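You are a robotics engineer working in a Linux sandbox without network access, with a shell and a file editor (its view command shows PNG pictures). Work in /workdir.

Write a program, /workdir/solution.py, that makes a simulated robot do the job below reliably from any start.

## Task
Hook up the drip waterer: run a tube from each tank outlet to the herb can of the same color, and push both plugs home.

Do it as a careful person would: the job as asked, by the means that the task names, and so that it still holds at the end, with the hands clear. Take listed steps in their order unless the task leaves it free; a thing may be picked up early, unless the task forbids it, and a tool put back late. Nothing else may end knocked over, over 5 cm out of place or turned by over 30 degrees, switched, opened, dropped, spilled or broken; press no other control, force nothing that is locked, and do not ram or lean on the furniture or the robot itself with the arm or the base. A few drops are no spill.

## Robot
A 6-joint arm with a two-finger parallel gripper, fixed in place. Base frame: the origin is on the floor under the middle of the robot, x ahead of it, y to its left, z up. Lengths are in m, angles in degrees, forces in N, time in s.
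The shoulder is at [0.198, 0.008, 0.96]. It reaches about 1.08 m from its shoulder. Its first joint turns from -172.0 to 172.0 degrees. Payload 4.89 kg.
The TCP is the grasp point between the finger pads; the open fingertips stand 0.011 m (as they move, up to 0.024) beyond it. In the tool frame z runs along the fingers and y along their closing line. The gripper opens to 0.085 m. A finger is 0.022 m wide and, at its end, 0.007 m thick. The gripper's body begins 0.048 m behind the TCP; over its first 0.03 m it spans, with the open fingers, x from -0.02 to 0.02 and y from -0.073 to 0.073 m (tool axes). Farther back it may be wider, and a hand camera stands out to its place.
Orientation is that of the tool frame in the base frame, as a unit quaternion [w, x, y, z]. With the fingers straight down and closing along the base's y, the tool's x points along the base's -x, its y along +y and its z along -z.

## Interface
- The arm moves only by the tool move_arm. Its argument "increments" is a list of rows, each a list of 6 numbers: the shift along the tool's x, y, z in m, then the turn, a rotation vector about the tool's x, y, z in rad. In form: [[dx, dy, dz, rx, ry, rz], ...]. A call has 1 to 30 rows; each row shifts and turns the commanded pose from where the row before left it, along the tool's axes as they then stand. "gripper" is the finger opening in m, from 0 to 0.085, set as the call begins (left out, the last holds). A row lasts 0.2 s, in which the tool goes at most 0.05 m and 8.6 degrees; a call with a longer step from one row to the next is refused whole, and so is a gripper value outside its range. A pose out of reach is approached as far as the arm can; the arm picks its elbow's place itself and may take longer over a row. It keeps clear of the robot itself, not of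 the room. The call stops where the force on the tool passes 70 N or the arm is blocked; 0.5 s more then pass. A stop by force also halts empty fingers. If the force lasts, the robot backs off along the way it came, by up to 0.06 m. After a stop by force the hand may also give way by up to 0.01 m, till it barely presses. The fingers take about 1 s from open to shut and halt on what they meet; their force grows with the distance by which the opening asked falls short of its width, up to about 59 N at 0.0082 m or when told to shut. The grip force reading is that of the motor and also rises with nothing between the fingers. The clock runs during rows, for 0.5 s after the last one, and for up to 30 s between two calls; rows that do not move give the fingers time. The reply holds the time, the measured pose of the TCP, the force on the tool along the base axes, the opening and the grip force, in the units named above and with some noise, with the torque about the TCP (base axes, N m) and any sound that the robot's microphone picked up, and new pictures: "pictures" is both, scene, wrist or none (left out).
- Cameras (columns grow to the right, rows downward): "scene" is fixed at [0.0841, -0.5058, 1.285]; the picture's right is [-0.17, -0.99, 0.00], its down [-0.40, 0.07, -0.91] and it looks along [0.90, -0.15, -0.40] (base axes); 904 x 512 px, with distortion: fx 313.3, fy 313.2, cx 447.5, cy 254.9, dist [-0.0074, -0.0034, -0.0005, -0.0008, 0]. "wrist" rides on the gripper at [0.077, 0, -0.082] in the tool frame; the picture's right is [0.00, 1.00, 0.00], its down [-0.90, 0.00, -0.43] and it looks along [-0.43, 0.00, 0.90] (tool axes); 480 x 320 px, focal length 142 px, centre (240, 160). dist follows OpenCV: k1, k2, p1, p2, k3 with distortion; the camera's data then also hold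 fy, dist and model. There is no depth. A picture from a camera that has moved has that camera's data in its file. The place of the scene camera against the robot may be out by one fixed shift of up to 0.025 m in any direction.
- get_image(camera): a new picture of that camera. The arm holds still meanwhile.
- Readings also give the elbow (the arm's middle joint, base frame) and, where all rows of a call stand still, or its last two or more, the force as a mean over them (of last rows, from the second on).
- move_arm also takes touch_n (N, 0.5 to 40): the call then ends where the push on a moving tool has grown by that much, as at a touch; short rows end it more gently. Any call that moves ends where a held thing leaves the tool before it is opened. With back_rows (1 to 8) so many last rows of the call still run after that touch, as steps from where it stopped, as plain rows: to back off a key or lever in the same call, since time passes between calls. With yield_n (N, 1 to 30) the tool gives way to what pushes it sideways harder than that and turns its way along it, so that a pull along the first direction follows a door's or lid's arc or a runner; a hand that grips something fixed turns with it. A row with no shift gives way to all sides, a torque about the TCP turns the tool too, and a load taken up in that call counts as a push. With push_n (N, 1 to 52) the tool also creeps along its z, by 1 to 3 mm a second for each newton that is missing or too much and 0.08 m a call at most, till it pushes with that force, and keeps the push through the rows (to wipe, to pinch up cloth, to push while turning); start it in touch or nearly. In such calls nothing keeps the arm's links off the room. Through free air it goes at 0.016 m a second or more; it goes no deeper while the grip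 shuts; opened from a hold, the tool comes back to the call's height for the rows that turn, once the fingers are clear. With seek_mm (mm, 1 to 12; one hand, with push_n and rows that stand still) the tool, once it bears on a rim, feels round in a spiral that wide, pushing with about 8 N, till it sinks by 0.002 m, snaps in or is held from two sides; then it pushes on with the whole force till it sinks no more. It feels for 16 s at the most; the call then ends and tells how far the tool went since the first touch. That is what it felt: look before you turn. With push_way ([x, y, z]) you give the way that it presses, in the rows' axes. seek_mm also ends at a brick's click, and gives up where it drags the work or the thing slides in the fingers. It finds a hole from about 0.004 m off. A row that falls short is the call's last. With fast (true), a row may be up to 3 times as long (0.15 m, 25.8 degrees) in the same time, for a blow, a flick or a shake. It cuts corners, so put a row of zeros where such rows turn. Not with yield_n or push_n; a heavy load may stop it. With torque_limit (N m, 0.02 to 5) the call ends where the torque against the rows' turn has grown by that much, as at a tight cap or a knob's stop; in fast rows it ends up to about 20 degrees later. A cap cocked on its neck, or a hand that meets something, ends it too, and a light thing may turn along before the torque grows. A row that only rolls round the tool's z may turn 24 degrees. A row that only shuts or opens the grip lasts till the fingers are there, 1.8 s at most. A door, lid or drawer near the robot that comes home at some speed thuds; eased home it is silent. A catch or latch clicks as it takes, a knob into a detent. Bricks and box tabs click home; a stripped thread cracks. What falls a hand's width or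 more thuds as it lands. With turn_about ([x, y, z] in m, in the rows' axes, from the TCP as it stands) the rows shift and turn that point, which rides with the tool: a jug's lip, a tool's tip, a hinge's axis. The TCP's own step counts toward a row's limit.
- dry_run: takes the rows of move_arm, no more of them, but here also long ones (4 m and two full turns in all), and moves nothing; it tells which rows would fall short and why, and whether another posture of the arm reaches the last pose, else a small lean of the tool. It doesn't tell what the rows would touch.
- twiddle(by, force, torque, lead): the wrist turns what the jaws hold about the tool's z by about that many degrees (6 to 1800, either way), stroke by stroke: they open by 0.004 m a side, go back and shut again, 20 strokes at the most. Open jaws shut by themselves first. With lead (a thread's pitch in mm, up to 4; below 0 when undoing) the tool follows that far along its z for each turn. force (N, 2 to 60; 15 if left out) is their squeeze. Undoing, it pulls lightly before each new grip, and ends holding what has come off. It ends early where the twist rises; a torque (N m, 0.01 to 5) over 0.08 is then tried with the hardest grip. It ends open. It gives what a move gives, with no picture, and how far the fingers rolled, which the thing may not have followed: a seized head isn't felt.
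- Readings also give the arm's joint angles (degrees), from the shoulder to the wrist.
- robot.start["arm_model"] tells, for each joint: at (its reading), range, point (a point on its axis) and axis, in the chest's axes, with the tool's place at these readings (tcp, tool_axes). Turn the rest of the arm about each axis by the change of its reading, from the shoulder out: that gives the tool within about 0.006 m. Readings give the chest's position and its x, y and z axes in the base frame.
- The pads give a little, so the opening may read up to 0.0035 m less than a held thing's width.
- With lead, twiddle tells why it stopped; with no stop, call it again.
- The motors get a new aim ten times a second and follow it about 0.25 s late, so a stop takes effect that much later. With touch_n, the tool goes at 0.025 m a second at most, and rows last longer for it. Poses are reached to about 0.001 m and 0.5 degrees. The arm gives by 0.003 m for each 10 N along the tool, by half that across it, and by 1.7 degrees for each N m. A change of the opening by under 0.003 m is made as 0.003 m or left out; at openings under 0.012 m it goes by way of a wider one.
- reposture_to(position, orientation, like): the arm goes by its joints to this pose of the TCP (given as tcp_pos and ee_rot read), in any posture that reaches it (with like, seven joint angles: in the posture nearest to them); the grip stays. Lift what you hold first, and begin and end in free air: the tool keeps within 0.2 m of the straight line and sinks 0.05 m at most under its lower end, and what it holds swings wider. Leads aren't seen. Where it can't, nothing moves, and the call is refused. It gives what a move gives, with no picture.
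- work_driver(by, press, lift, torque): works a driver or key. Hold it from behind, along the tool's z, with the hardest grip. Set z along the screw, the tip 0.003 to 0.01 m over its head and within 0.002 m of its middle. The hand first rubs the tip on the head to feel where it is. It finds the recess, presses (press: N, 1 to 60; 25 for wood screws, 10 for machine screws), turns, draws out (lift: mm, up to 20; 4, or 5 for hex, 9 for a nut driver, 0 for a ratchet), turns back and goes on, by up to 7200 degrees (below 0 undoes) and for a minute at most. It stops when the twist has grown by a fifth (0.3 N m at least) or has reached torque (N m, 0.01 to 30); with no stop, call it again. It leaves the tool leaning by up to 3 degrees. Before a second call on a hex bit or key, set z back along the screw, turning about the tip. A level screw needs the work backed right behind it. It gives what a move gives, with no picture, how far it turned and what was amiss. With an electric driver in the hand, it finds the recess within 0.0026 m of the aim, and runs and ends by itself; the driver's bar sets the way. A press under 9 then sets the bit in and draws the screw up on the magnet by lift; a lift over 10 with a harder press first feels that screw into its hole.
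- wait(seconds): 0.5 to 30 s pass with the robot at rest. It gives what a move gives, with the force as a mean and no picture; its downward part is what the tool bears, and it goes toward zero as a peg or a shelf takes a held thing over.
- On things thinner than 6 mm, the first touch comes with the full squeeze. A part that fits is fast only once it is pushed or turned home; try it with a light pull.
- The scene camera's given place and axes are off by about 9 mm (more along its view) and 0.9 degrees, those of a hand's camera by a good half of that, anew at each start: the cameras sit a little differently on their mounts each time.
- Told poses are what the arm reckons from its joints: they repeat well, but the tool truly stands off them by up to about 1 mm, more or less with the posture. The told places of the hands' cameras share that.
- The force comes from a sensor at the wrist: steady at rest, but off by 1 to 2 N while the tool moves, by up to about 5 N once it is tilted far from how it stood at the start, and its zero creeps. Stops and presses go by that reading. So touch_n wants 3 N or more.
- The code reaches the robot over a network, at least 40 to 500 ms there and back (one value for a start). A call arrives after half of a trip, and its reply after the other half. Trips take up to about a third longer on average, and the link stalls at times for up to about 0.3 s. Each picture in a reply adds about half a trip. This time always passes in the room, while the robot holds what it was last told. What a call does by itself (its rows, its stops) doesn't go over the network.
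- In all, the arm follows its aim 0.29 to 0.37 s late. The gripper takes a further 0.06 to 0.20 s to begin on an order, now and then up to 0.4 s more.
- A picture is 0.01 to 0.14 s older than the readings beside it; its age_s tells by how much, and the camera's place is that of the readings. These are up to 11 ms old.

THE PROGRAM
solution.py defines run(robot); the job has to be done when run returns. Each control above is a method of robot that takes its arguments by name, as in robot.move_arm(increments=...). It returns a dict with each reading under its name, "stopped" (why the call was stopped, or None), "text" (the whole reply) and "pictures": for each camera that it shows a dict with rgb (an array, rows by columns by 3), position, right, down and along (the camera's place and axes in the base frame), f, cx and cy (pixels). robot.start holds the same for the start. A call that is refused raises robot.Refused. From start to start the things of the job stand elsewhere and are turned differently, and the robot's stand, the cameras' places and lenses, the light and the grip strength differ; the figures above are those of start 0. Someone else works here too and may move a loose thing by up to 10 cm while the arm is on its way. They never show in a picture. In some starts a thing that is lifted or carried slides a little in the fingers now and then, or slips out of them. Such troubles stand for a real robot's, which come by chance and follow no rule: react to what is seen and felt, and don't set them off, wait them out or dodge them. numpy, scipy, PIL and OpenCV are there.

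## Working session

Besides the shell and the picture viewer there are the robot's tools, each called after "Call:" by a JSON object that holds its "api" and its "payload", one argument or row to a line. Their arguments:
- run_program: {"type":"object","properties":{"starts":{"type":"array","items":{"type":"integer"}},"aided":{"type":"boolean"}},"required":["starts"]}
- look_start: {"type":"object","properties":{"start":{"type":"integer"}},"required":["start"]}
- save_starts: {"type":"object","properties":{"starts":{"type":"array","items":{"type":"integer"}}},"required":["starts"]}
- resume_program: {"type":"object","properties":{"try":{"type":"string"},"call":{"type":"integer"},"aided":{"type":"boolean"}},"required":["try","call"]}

Start 0 reads:
clock: 0.0
tcp_pos: [0.2246, -0.5136, 1.179]
ee_rot: [0.0, 0.0, 1.0, 0.0]
force: [0.0, 0.0, 0.0]
moment: [0.0, 0.0, 0.0]
finger_gap: 0.0853
grasp_force: 0.1
joint angles: [-86.6, 4.3, 0.0, 80.2, 84.5, 90.0, -86.6]
elbow: [0.0689, -0.032, 1.3839]
chest position: [-0.0001, 0.0002, 0.9599]
chest axes: [[1.0, 0.0, 0.0], [0.0, 1.0, 0.0], [0.0, 0.0, 1.0]]
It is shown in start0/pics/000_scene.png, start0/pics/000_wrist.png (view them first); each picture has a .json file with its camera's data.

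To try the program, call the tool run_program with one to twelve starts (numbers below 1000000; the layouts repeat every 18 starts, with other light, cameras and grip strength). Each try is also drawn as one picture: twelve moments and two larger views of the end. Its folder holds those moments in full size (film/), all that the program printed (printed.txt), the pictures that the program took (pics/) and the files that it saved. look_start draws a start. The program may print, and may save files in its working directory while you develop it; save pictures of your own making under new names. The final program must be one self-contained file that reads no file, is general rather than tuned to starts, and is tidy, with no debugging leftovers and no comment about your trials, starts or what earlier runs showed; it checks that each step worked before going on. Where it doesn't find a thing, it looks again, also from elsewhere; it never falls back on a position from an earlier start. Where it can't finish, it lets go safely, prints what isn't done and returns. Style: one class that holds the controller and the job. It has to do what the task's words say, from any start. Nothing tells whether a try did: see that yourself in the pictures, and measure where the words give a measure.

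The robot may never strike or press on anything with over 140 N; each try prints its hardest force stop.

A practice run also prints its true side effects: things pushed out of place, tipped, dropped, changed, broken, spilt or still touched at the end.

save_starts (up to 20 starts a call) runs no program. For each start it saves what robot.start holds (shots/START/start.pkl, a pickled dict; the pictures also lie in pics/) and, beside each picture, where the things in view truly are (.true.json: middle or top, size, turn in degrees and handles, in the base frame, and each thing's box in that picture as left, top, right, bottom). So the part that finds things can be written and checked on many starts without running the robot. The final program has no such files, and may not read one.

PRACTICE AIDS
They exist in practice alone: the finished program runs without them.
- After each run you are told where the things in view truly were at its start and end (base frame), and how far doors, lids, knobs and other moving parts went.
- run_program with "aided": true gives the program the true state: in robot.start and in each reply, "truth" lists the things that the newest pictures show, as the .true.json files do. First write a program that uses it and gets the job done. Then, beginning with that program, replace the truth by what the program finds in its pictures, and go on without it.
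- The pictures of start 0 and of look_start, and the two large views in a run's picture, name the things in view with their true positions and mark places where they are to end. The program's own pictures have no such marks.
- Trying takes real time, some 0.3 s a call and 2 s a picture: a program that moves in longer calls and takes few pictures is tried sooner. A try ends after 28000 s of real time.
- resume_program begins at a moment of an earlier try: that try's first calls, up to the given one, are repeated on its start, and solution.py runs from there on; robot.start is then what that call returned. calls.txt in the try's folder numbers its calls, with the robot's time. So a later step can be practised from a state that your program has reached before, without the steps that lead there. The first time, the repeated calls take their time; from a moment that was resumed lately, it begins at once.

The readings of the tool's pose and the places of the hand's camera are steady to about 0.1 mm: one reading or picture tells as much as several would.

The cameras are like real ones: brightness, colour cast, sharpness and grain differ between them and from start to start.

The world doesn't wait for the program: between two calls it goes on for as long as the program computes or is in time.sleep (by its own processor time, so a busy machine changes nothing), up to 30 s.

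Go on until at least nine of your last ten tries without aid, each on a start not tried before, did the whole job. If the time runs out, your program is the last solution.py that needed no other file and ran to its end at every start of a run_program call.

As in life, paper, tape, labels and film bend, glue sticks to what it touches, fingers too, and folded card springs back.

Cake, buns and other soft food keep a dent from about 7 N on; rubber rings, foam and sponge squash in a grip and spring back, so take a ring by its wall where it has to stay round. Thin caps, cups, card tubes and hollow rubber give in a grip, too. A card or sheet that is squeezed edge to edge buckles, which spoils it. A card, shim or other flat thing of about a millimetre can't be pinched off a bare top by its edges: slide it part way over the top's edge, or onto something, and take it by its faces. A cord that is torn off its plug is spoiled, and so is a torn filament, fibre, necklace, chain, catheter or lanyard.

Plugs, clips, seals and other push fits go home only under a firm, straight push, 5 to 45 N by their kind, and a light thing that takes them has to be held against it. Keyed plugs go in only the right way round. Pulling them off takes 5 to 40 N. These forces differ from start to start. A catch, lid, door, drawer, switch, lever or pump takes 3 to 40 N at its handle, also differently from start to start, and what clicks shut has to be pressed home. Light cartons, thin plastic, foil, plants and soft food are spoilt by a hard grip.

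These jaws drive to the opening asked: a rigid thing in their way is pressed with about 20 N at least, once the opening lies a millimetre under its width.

```bash
cd /workdir; ls -laR . | head -50; cat start0/pics/*.json; nproc; free -g; python3 -c "import numpy, scipy, cv2, PIL; print(numpy.__version__, scipy.__version__, cv2.__version__, PIL.__version__)"; python3 --version
```

```text
.:
total 16
drwxr-xr-x  4 agent agent 4096 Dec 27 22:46 .
drwxr-xr-x 22 root  root  4096 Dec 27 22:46 ..
drwxr-xr-x  2 agent agent 4096 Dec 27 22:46 pics
drwxr-xr-x  3 agent agent 4096 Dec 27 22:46 start0

./pics:
total 8
drwxr-xr-x 2 agent agent 4096 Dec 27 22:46 .
drwxr-xr-x 4 agent agent 4096 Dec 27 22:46 ..

./start0:
total 12
drwxr-xr-x 3 agent agent 4096 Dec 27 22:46 .
drwxr-xr-x 4 agent agent 4096 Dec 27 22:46 ..
drwxr-xr-x 2 agent agent 4096 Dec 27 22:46 pics

./start0/pics:
total 916
drwxr-xr-x 2 agent agent   4096 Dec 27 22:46 .
drwxr-xr-x 3 agent agent   4096 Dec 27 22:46 ..
-rw-r--r-- 1 agent agent    280 Jan  1  1970 000_scene.json
-rw-r--r-- 1 agent agent 668637 Jan  1  1970 000_scene.png
-rw-r--r-- 1 agent agent    197 Jan  1  1970 000_wrist.json
-rw-r--r-- 1 agent agent 246896 Jan  1  1970 000_wrist.png
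{"position": [0.0841, -0.5058, 1.285], "right": [-0.1681, -0.9858, 0.0], "down": [-0.3982, 0.0679, -0.9148], "along": [0.9018, -0.1538, -0.4039], "f": 313.3, "cx": 447.5, "cy": 254.9, "fy": 313.2, "dist": [-0.0074, -0.0034, -0.0005, -0.0008, 0], "model": "radial", "age_s": 0.098}{"position": [0.1464, -0.5124, 1.2603], "right": [0.0017, 1.0, 0.0006], "down": [0.9032, -0.0019, 0.4292], "along": [0.4292, -0.0002, -0.9032], "f": 141.9, "cx": 240.0, "cy": 160.0, "age_s": 0.103}2
               total        used        free      shared  buff/cache   available
Mem:               3           0           3           0           0           3
Swap:              0           0           0
2.3.5 1.16.1 4.12.0 12.3.0
Python 3.13.15
```

View /workdir/start0/pics/000_scene.png

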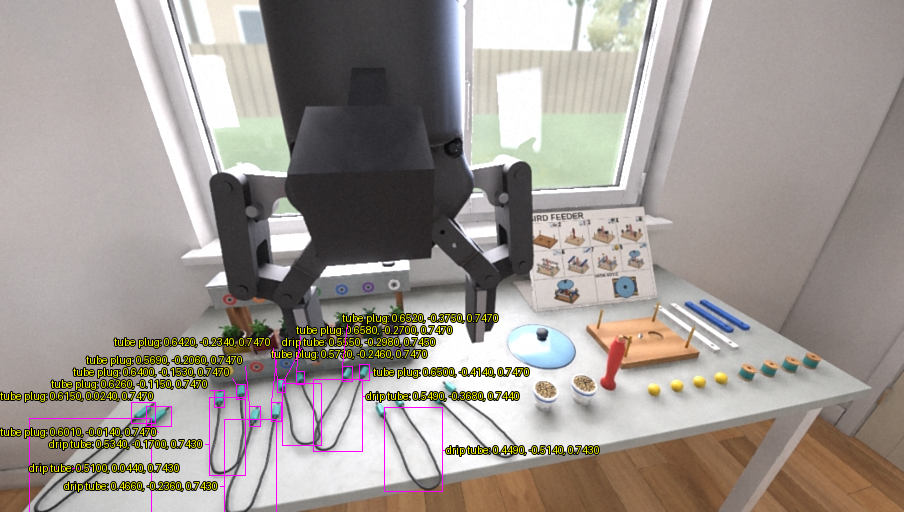

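View /workdir/start0/pics/000_wrist.png

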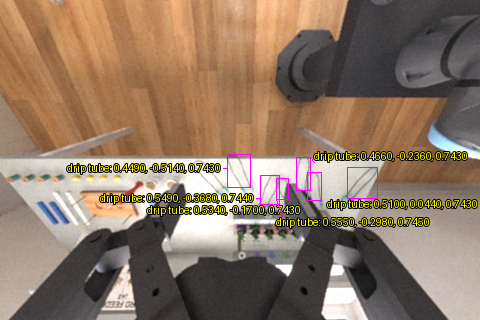

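Call:
{"api": "save_starts", "payload": {
  "starts": [0,1,2,3,4,5,6,7,8,9,10,11,12,13,14,15,16,17]
}}

```text
shots/0: start.pkl, pics/000_scene.true.json, pics/000_wrist.true.json
shots/1: start.pkl, pics/000_scene.true.json, pics/000_wrist.true.json
shots/2: start.pkl, pics/000_scene.true.json, pics/000_wrist.true.json
shots/3: start.pkl, pics/000_scene.true.json, pics/000_wrist.true.json
shots/4: start.pkl, pics/000_scene.true.json, pics/000_wrist.true.json
shots/5: start.pkl, pics/000_scene.true.json, pics/000_wrist.true.json
shots/6: start.pkl, pics/000_scene.true.json, pics/000_wrist.true.json
shots/7: start.pkl, pics/000_scene.true.json, pics/000_wrist.true.json
shots/8: start.pkl, pics/000_scene.true.json, pics/000_wrist.true.json
shots/9: start.pkl, pics/000_scene.true.json, pics/000_wrist.true.json
shots/10: start.pkl, pics/000_scene.true.json, pics/000_wrist.true.json
shots/11: start.pkl, pics/000_scene.true.json, pics/000_wrist.true.json
shots/12: start.pkl, pics/000_scene.true.json, pics/000_wrist.true.json
shots/13: start.pkl, pics/000_scene.true.json, pics/000_wrist.true.json
shots/14: start.pkl, pics/000_scene.true.json, pics/000_wrist.true.json
shots/15: start.pkl, pics/000_scene.true.json, pics/000_wrist.true.json
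shots/16: start.pkl, pics/000_scene.true.json, pics/000_wrist.true.json
shots/17: start.pkl, pics/000_scene.true.json, pics/000_wrist.true.json
```

Call:
{"api": "look_start", "payload": {
  "start": 1
}}

```text
clock: 0.0
tcp_pos: [0.3893, -0.2519, 1.1065]
ee_rot: [0.001, 0.0, 1.0, 0.0]
force: [0.0, 0.0, 0.0]
moment: [0.0, 0.0, 0.0]
finger_gap: 0.0853
grasp_force: 0.0
joint angles: [-56.3, -13.5, 0.0, 107.1, 93.6, 89.9, -56.3]
elbow: [0.011, 0.086, 1.373]
chest position: [-0.0001, -0.0001, 0.9601]
chest axes: [[1.0, 0.0004, 0.0], [-0.0004, 1.0, 0.0], [0.0, 0.0, 1.0]]
pictures: runs/002_start1/pics/000_scene.png, runs/002_start1/pics/000_wrist.png
```

View /workdir/runs/002_start1/pics/000_scene.png

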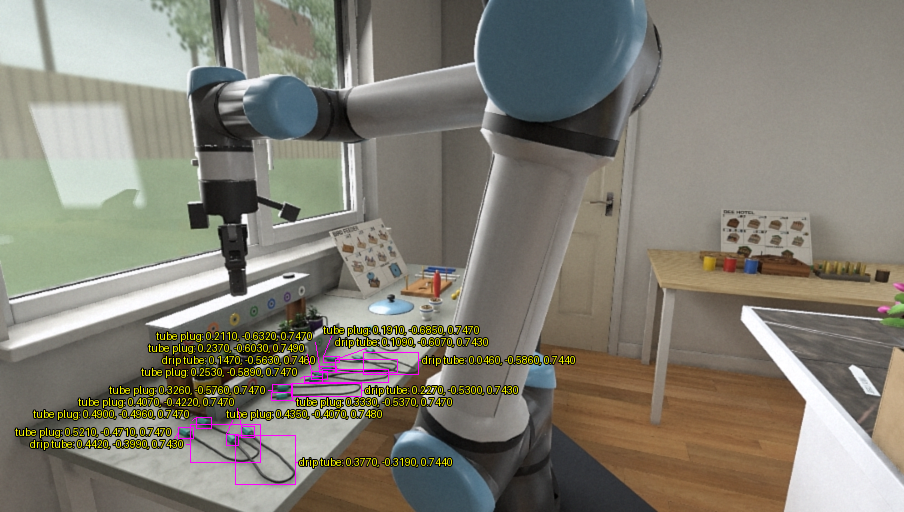

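```bash
cd /workdir; ls -R shots/1 runs; cat shots/1/pics/000_scene.true.json; echo; cat shots/1/pics/000_wrist.true.json; python3 -c "
import pickle
d=pickle.load(open('shots/1/start.pkl','rb'))
for k,v in d.items():
    if k=='pictures':
        for c,p in v.items(): print(c,{a:(b if a!='rgb' else b.shape) for a,b in p.items()})
    else: print(k,v)
"
```

```text
runs:
002_start1

runs/002_start1:
pics

runs/002_start1/pics:
000_scene.json
000_scene.png
000_wrist.json
000_wrist.png

shots/1:
pics
start.pkl

shots/1/pics:
000_scene.json
000_scene.png
000_scene.true.json
000_wrist.json
000_wrist.png
000_wrist.true.json
{"time_s": 0.0, "things": [{"name": "drip tube", "centre": [0.377, -0.319, 0.744], "corners": [[0.363, -0.251, 0.743], [0.336, -0.257, 0.742], [0.398, -0.403, 0.747], [0.427, -0.388, 0.749]], "top_z": 0.749, "box": [235, 435, 295, 484]}, {"name": "tube plug", "centre": [0.435, -0.407, 0.748], "size": [0.015, 0.015, 0.044], "yaw": -157.0, "tilt": 88, "foot_top_z": [0.739, 0.756], "box": [226, 434, 238, 445]}, {"name": "tube plug", "centre": [0.407, -0.422, 0.747], "size": [0.015, 0.015, 0.044], "yaw": -154.0, "tilt": 90, "foot_top_z": [0.74, 0.755], "box": [241, 426, 254, 437]}, {"name": "drip tube", "centre": [0.442, -0.399, 0.743], "corners": [[0.41, -0.335, 0.742], [0.389, -0.352, 0.742], [0.477, -0.479, 0.747], [0.509, -0.454, 0.747]], "top_z": 0.747, "box": [190, 424, 260, 462]}, {"name": "tube plug", "centre": [0.521, -0.471, 0.747], "size": [0.015, 0.015, 0.044], "yaw": -144.0, "tilt": 90, "foot_top_z": [0.74, 0.755], "box": [178, 427, 193, 438]}, {"name": "tube plug", "centre": [0.49, -0.496, 0.747], "size": [0.015, 0.015, 0.044], "yaw": -143.0, "tilt": 90, "foot_top_z": [0.74, 0.755], "box": [196, 417, 211, 428]}, {"name": "drip tube", "centre": [0.227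, -0.53, 0.743], "corners": [[0.312, -0.533, 0.747], [0.166, -0.496, 0.742], [0.154, -0.521, 0.742], [0.305, -0.573, 0.747]], "top_z": 0.747, "box": [291, 383, 361, 396]}, {"name": "tube plug", "centre": [0.333, -0.537, 0.747], "size": [0.015, 0.015, 0.044], "yaw": -99.0, "tilt": 90, "foot_top_z": [0.739, 0.755], "box": [271, 392, 292, 400]}, {"name": "tube plug", "centre": [0.326, -0.576, 0.747], "size": [0.015, 0.015, 0.044], "yaw": -99.0, "tilt": 90, "foot_top_z": [0.739, 0.755], "box": [272, 384, 292, 392]}, {"name": "drip tube", "centre": [0.147, -0.563, 0.746], "corners": [[0.232, -0.586, 0.747], [0.08, -0.533, 0.742], [0.076, -0.556, 0.745], [0.232, -0.586, 0.747]], "top_z": 0.751, "box": [322, 369, 388, 382]}, {"name": "tube plug", "centre": [0.253, -0.589, 0.747], "size": [0.015, 0.015, 0.044], "yaw": 82.0, "tilt": 90, "foot_top_z": [0.739, 0.756], "box": [304, 376, 322, 382]}, {"name": "tube plug", "centre": [0.237, -0.603, 0.749], "size": [0.015, 0.015, 0.044], "yaw": 56.0, "tilt": 99, "foot_top_z": [0.738, 0.761], "box": [311, 371, 327, 379]}, {"name": "drip tube", "centre": [0.109, -0.607, 0.743], "corners": [[0.193, -0.622, 0.747], [0.054, -0.564, 0.742], [0.039, -0.587, 0.742], [0.173, -0.673, 0.747]], "top_z": 0.747, "box": [335, 359, 397, 372]}, {"name": "tube plug", "centre": [0.211, -0.632, 0.747], "size": [0.015, 0.015, 0.044], "yaw": -119.0, "tilt": 90, "foot_top_z": [0.74, 0.755], "box": [319, 366, 336, 372]}, {"name": "tube plug", "centre": [0.191, -0.685, 0.747], "size": [0.015, 0.015, 0.044], "yaw": -124.0, "tilt": 90, "foot_top_z": [0.739, 0.755], "box": [323, 356, 339, 362]}, {"name": "drip tube", "centre": [0.046, -0.586, 0.744], "corners": [[0.021, -0.521, 0.745], [-0.004, -0.533, 0.743], [0.07, -0.674, 0.747], [0.111, -0.641, 0.748]], "top_z":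 0.748, "box": [363, 352, 418, 374]}]}
{"time_s": 0.0, "things": [{"name": "drip tube", "centre": [0.377, -0.319, 0.744], "corners": [[0.363, -0.251, 0.743], [0.336, -0.257, 0.742], [0.398, -0.403, 0.747], [0.427, -0.388, 0.749]], "top_z": 0.749, "box": [191, 101, 242, 134]}, {"name": "tube plug", "centre": [0.435, -0.407, 0.748], "size": [0.015, 0.015, 0.044], "yaw": -157.0, "tilt": 88, "foot_top_z": [0.739, 0.756], "box": [186, 132, 198, 139]}, {"name": "tube plug", "centre": [0.407, -0.422, 0.747], "size": [0.015, 0.015, 0.044], "yaw": -154.0, "tilt": 90, "foot_top_z": [0.74, 0.755], "box": [180, 123, 192, 131]}, {"name": "drip tube", "centre": [0.442, -0.399, 0.743], "corners": [[0.41, -0.335, 0.742], [0.389, -0.352, 0.742], [0.477, -0.479, 0.747], [0.509, -0.454, 0.747]], "top_z": 0.747, "box": [172, 120, 215, 157]}, {"name": "tube plug", "centre": [0.521, -0.471, 0.747], "size": [0.015, 0.015, 0.044], "yaw": -144.0, "tilt": 90, "foot_top_z": [0.74, 0.755], "box": [173, 157, 182, 164]}, {"name": "tube plug", "centre": [0.49, -0.496, 0.747], "size": [0.015, 0.015, 0.044], "yaw": -143.0, "tilt": 90, "foot_top_z": [0.74, 0.755], "box": [164, 148, 173, 156]}, {"name": "drip tube", "centre": [0.227, -0.53, 0.743], "corners": [[0.312, -0.533, 0.747], [0.166, -0.496, 0.742], [0.154, -0.521, 0.742], [0.305, -0.573, 0.747]], "top_z": 0.747, "box": [123, 19, 144, 94]}, {"name": "tube plug", "centre": [0.333, -0.537, 0.747], "size": [0.015, 0.015, 0.044], "yaw": -99.0, "tilt": 90, "foot_top_z": [0.739, 0.755], "box": [138, 93, 145, 110]}, {"name": "tube plug", "centre": [0.326, -0.576, 0.747], "size": [0.015, 0.015, 0.044], "yaw": -99.0, "tilt": 90, "foot_top_z": [0.739, 0.755], "box": [123, 91, 131, 108]}, {"name": "drip tube", "centre": [0.147, -0.563, 0.746], "corners": [[0.232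, -0.586, 0.747], [0.08, -0.533, 0.742], [0.076, -0.556, 0.745], [0.232, -0.586, 0.747]], "top_z": 0.751, "box": [94, 0, 118, 60]}, {"name": "tube plug", "centre": [0.253, -0.589, 0.747], "size": [0.015, 0.015, 0.044], "yaw": 82.0, "tilt": 90, "foot_top_z": [0.739, 0.756], "box": [108, 59, 117, 79]}, {"name": "tube plug", "centre": [0.237, -0.603, 0.749], "size": [0.015, 0.015, 0.044], "yaw": 56.0, "tilt": 99, "foot_top_z": [0.738, 0.761], "box": [100, 53, 109, 71]}, {"name": "drip tube", "centre": [0.109, -0.607, 0.743], "corners": [[0.193, -0.622, 0.747], [0.054, -0.564, 0.742], [0.039, -0.587, 0.742], [0.173, -0.673, 0.747]], "top_z": 0.747, "box": [64, 0, 96, 41]}, {"name": "tube plug", "centre": [0.211, -0.632, 0.747], "size": [0.015, 0.015, 0.044], "yaw": -119.0, "tilt": 90, "foot_top_z": [0.74, 0.755], "box": [85, 40, 94, 60]}, {"name": "tube plug", "centre": [0.191, -0.685, 0.747], "size": [0.015, 0.015, 0.044], "yaw": -124.0, "tilt": 90, "foot_top_z": [0.739, 0.755], "box": [59, 30, 69, 50]}, {"name": "drip tube", "centre": [0.046, -0.586, 0.744], "corners": [[0.021, -0.521, 0.745], [-0.004, -0.533, 0.743], [0.07, -0.674, 0.747], [0.111, -0.641, 0.748]], "top_z": 0.748}]}stopped None
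text clock: 0.0
tcp_pos: [0.3893, -0.2519, 1.1065]
ee_rot: [0.001, 0.0, 1.0, 0.0]
force: [0.0, 0.0, 0.0]
moment: [0.0, 0.0, 0.0]
finger_gap: 0.0853
grasp_force: 0.0
joint angles: [-56.3, -13.5, 0.0, 107.1, 93.6, 89.9, -56.3]
elbow: [0.011, 0.086, 1.373]
chest position: [-0.0001, -0.0001, 0.9601]
chest axes: [[1.0, 0.0004, 0.0], [-0.0004, 1.0, 0.0], [0.0, 0.0, 1.0]]
clock 0.0
tcp_pos [0.3893, -0.2519, 1.1065]
ee_rot [0.001, 0.0, 1.0, 0.0]
force [0.0, 0.0, 0.0]
moment [0.0, 0.0, 0.0]
finger_gap 0.0853
grasp_force 0.0
joint angles [-56.3, -13.5, 0.0, 107.1, 93.6, 89.9, -56.3]
elbow [0.011, 0.086, 1.373]
chest position [-0.0001, -0.0001, 0.9601]
chest axes [[1.0, 0.0004, 0.0], [-0.0004, 1.0, 0.0], [0.0, 0.0, 1.0]]
scene {'position': array([0.3841, 0.4667, 1.2921]), 'right': array([-0.9021,  0.4316,  0.    ]), 'down': array([ 0.0919,  0.1921, -0.9771]), 'along': array([-0.4217, -0.8814, -0.2129]), 'f': 438.8, 'cx': 447.5, 'cy': 254.9, 'fy': 438.6, 'dist': array([-0.0074, -0.0034, -0.0005, -0.0008,  0.    ]), 'model': 'radial', 'age_s': 0.067, 'rgb': (512, 904, 3)}
wrist {'position': array([ 0.3114, -0.251 ,  1.1877]), 'right': array([-1.7e-03,  1.0e+00,  8.0e-04]), 'down': array([0.9028, 0.0012, 0.4301]), 'along': array([ 0.4301,  0.0015, -0.9028]), 'f': 141.9, 'cx': 240.0, 'cy': 160.0, 'age_s': 0.038, 'rgb': (320, 480, 3)}
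arm_model {'at': [-56.34, -13.5, 0.0, 107.12, 93.64, 89.94, -56.34], 'range': [[-170.0, 170.0], [-95.0, 112.0], [0.0, 0.0], [2.0, 164.0], [-66.0, 273.0], [-170.0, 170.0], [-175.0, 175.0]], 'point': [[0.06, 0.0, 0.0], [0.1749, 0.0765, 0.0], [0.1749, 0.0765, 0.0], [0.0109, 0.0865, 0.4133], [0.2277, -0.2392, 0.3885], [0.3334, -0.1688, 0.3885], [0.3889, -0.252, 0.2885]], 'axis': [[0.0, 0.0, 1.0], [0.8324, 0.5542, 0.0], [0.0, 0.0, 0.0], [0.8324, 0.5542, 0.0], [-0.8324, -0.5542, 0.0], [-0.5542, 0.8324, -0.0003], [0.0011, 0.0004, -1.0]], 'slides': [False, False, False, False, False, False, False], 'tcp': [0.3891, -0.252, 0.1465], 'tool_axes': [[-1.0, 0.0001, -0.0011], [0.0001, 1.0, 0.0004], [0.0011, 0.0004, -1.0]]}
```

```bash
cd /workdir; mkdir -p tmp; cat > tmp/sheet.py <<'E'
import pickle, numpy as np, cv2, json
ims=[];ws=[]
for s in range(18):
    d=pickle.load(open(f'shots/{s}/start.pkl','rb'))
    p=d['pictures']['scene']; im=p['rgb'][:,:,::-1].copy()
    cv2.putText(im,str(s),(10,30),0,1,(0,0,255),2); ims.append(im)
    w=d['pictures']['wrist']['rgb'][:,:,::-1].copy(); cv2.putText(w,str(s),(10,30),0,1,(0,0,255),2); ws.append(w)
    t=json.load(open(f'shots/{s}/pics/000_scene.true.json'))['things']+json.load(open(f'shots/{s}/pics/000_wrist.true.json'))['things']
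    pl=np.array([x['centre'] for x in t if x['name']=='tube plug'])
    print(s,d['tcp_pos'],d['ee_rot'],d['joint angles'],p['position'],p['f'],im.shape,w.shape,d['pictures']['wrist']['f'],set(x['name'] for x in t))
    if len(pl): print('   ',pl.min(0),pl.max(0), len(set(map(tuple,pl))), np.round(np.linalg.norm(pl[:,:2],axis=1).max(),3), d['arm_model']['point'][0])
for k in range(3):
    cv2.imwrite(f'tmp/sheet{k}.png',np.vstack([np.hstack(ims[6*k+2*i:6*k+2*i+2]) for i in range(3)]))
cv2.imwrite('tmp/sheetw.png',np.vstack([np.hstack(ws[4*i:4*i+4]) for i in range(4)]))
E
python3 tmp/sheet.py
```

```text
0 [0.2246, -0.5136, 1.179] [0.0, 0.0, 1.0, 0.0] [-86.6, 4.3, 0.0, 80.2, 84.5, 90.0, -86.6] [ 0.0841 -0.5058  1.285 ] 313.3 (512, 904, 3) (320, 480, 3) 141.9 {'tube plug', 'drip tube'}
    [ 0.569 -0.414  0.747] [0.658 0.024 0.747] 10 0.771 [0.06, 0.0, 0.0]
1 [0.3893, -0.2519, 1.1065] [0.001, 0.0, 1.0, 0.0] [-56.3, -13.5, 0.0, 107.1, 93.6, 89.9, -56.3] [0.3841 0.4667 1.2921] 438.8 (512, 904, 3) (320, 480, 3) 141.9 {'tube plug', 'drip tube'}
    [ 0.191 -0.685  0.747] [ 0.521 -0.407  0.749] 10 0.711 [0.06, 0.0, 0.0]
2 [0.5913, 0.0137, 1.1457] [0.001, -0.002, 1.0, -0.001] [-13.1, 3.0, 0.0, 86.5, 89.6, 90.1, -13.3] [0.2482 0.4826 1.2821] 301.3 (512, 904, 3) (320, 480, 3) 141.9 {'tube plug', 'drip tube'}
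    [ 0.383 -0.488  0.747] [ 0.787 -0.217  0.748] 10 0.816 [0.06, 0.0, 0.0]
3 [0.1759, -0.5939, 1.0789] [0.0, 0.0, 1.0, -0.001] [-91.8, 13.8, 0.0, 83.9, 97.8, 90.0, -91.7] [ 0.3962 -0.505   1.4229] 370.3 (512, 904, 3) (320, 480, 3) 141.9 {'tube plug', 'drip tube'}
    [ 0.3   -0.599  0.747] [ 0.642 -0.356  0.747] 10 0.734 [0.06, 0.0, 0.0]
4 [0.4791, -0.3391, 1.0947] [0.0, 0.0, 1.0, 0.0] [-53.4, 4.4, 0.0, 92.4, 96.9, 90.0, -53.4] [0.4054 0.6175 1.2817] 420.9 (512, 904, 3) (320, 480, 3) 141.9 {'tube plug', 'drip tube'}
    [ 0.619 -0.254  0.747] [0.779 0.196 0.748] 10 0.803 [0.06, 0.0, 0.0]
5 [0.3645, -0.3976, 1.1497] [0.0, -0.001, 1.0, 0.0] [-68.1, -1.3, 0.0, 90.3, 89.0, 90.0, -68.1] [ 0.0694 -0.6495  1.2677] 301.3 (512, 904, 3) (320, 480, 3) 141.9 {'tube plug', 'drip tube'}
    [ 0.18  -0.619  0.747] [ 0.484 -0.38   0.747] 10 0.667 [0.06, 0.0, 0.0]
6 [0.5436, -0.0483, 1.0825] [0.0, 0.0, 1.0, 0.0] [-21.7, -2.7, 0.0, 101.5, 98.8, 90.0, -21.7] [ 0.0656 -0.4845  1.4295] 357.6 (512, 904, 3) (320, 480, 3) 141.9 {'tube plug', 'drip tube'}
    [ 0.349 -0.52   0.747] [ 0.783 -0.295  0.747] 10 0.837 [0.06, 0.0, 0.0]
7 [0.6177, 0.0027, 1.1349] [-0.001, 0.0, 1.0, 0.0] [-13.6, 6.7, 0.0, 84.0, 90.7, 90.0, -13.6] [0.0714 0.4729 1.4446] 333.2 (512, 904, 3) (320, 480, 3) 141.9 {'tube plug', 'drip tube'}
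    [ 0.568 -0.474  0.747] [ 0.646 -0.079  0.748] 10 0.769 [0.06, 0.0, 0.0]
8 [0.5903, -0.1002, 1.1324] [0.0, 0.0, 1.0, 0.0] [-25.1, 4.2, 0.0, 87.2, 91.3, 90.0, -25.1] [ 0.233  -0.4799  1.431 ] 426.7 (512, 904, 3) (320, 480, 3) 141.9 {'tube plug', 'drip tube'}
    [ 0.628 -0.277  0.747] [0.718 0.121 0.747] 10 0.728 [0.06, 0.0, 0.0]
9 [0.3896, 0.3983, 1.1743] [0.0, 0.0, 1.0, 0.0] [35.4, 1.1, 0.0, 84.3, 85.4, 90.0, 35.3] [0.0697 0.5036 1.4282] 360.2 (512, 904, 3) (320, 480, 3) 141.9 {'tube plug', 'drip tube'}
    [0.134 0.523 0.747] [0.409 0.874 0.747] 10 0.884 [0.06, 0.0, 0.0]
10 [0.498, 0.1361, 1.1171] [-0.001, 0.0, 1.0, 0.0] [0.3, -7.1, 0.0, 100.4, 93.2, 90.0, 0.3] [0.4149 0.6252 1.2759] 380.7 (512, 904, 3) (320, 480, 3) 141.9 {'tube plug', 'drip tube'}
    [0.631 0.093 0.747] [0.696 0.483 0.748] 10 0.799 [0.06, 0.0, 0.0]
11 [0.5602, 0.019, 1.1401] [0.0, 0.0, 1.0, 0.0] [-13.4, -1.3, 0.0, 91.7, 90.4, 90.0, -13.4] [ 0.4029 -0.4761  1.4311] 421.9 (512, 904, 3) (320, 480, 3) 141.9 {'tube plug', 'drip tube'}
    [ 0.668 -0.124  0.747] [0.762 0.353 0.747] 10 0.825 [0.06, 0.0, 0.0]
12 [0.4784, 0.2425, 1.1339] [0.0, -0.001, 1.0, 0.0] [14.0, -3.7, 0.0, 94.9, 91.2, 90.0, 13.9] [ 0.2376 -0.4699  1.4456] 402.3 (512, 904, 3) (320, 480, 3) 141.9 {'tube plug', 'drip tube'}
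    [0.37  0.261 0.747] [0.689 0.534 0.749] 10 0.737 [0.06, 0.0, 0.0]
13 [-0.1239, 0.4623, 1.1558] [-0.001, 0.0, 1.0, 0.001] [96.1, -1.7, 0.0, 89.9, 88.2, 89.9, 96.0] [ 0.4176 -0.4705  1.4444] 301.3 (512, 904, 3) (320, 480, 3) 141.9 {'tube plug', 'drip tube'}
    [0.073 0.457 0.747] [0.35  0.742 0.747] 10 0.82 [0.06, 0.0, 0.0]
14 [0.1334, -0.5026, 1.1389] [-0.001, 0.001, 1.0, 0.0] [-96.9, -0.2, 0.0, 90.8, 90.6, 90.1, -96.8] [ 0.2229 -0.4949  1.4228] 332.5 (512, 904, 3) (320, 480, 3) 141.9 {'tube plug', 'drip tube'}
    [ 0.346 -0.579  0.747] [ 0.787 -0.444  0.748] 10 0.966 [0.06, 0.0, 0.0]
15 [0.56, 0.0334, 1.1061] [0.001, 0.0, 1.0, 0.0] [-11.7, -1.1, 0.0, 96.5, 95.5, 90.0, -11.7] [ 0.2484 -0.4854  1.2799] 360.4 (512, 904, 3) (320, 480, 3) 141.9 {'tube plug', 'drip tube'}
    [ 0.585 -0.306  0.747] [0.706 0.053 0.747] 10 0.745 [0.06, 0.0, 0.0]
16 [0.3458, 0.4059, 1.1362] [0.0, -0.001, 1.0, 0.001] [39.2, -2.0, 0.0, 93.0, 91.1, 89.9, 39.1] [0.2386 0.6368 1.27  ] 301.3 (512, 904, 3) (320, 480, 3) 141.9 {'tube plug', 'drip tube'}
    [0.37  0.336 0.747] [0.615 0.663 0.748] 10 0.767 [0.06, 0.0, 0.0]
17 [0.3315, -0.4264, 1.1554] [0.0, -0.001, 1.0, 0.0] [-72.9, -0.6, 0.0, 88.8, 88.2, 90.0, -73.0] [ 0.3892 -0.6365  1.4266] 360.4 (512, 904, 3) (320, 480, 3) 141.9 {'tube plug', 'drip tube'}
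    [ 0.36  -0.528  0.747] [ 0.667 -0.251  0.747] 10 0.715 [0.06, 0.0, 0.0]
```

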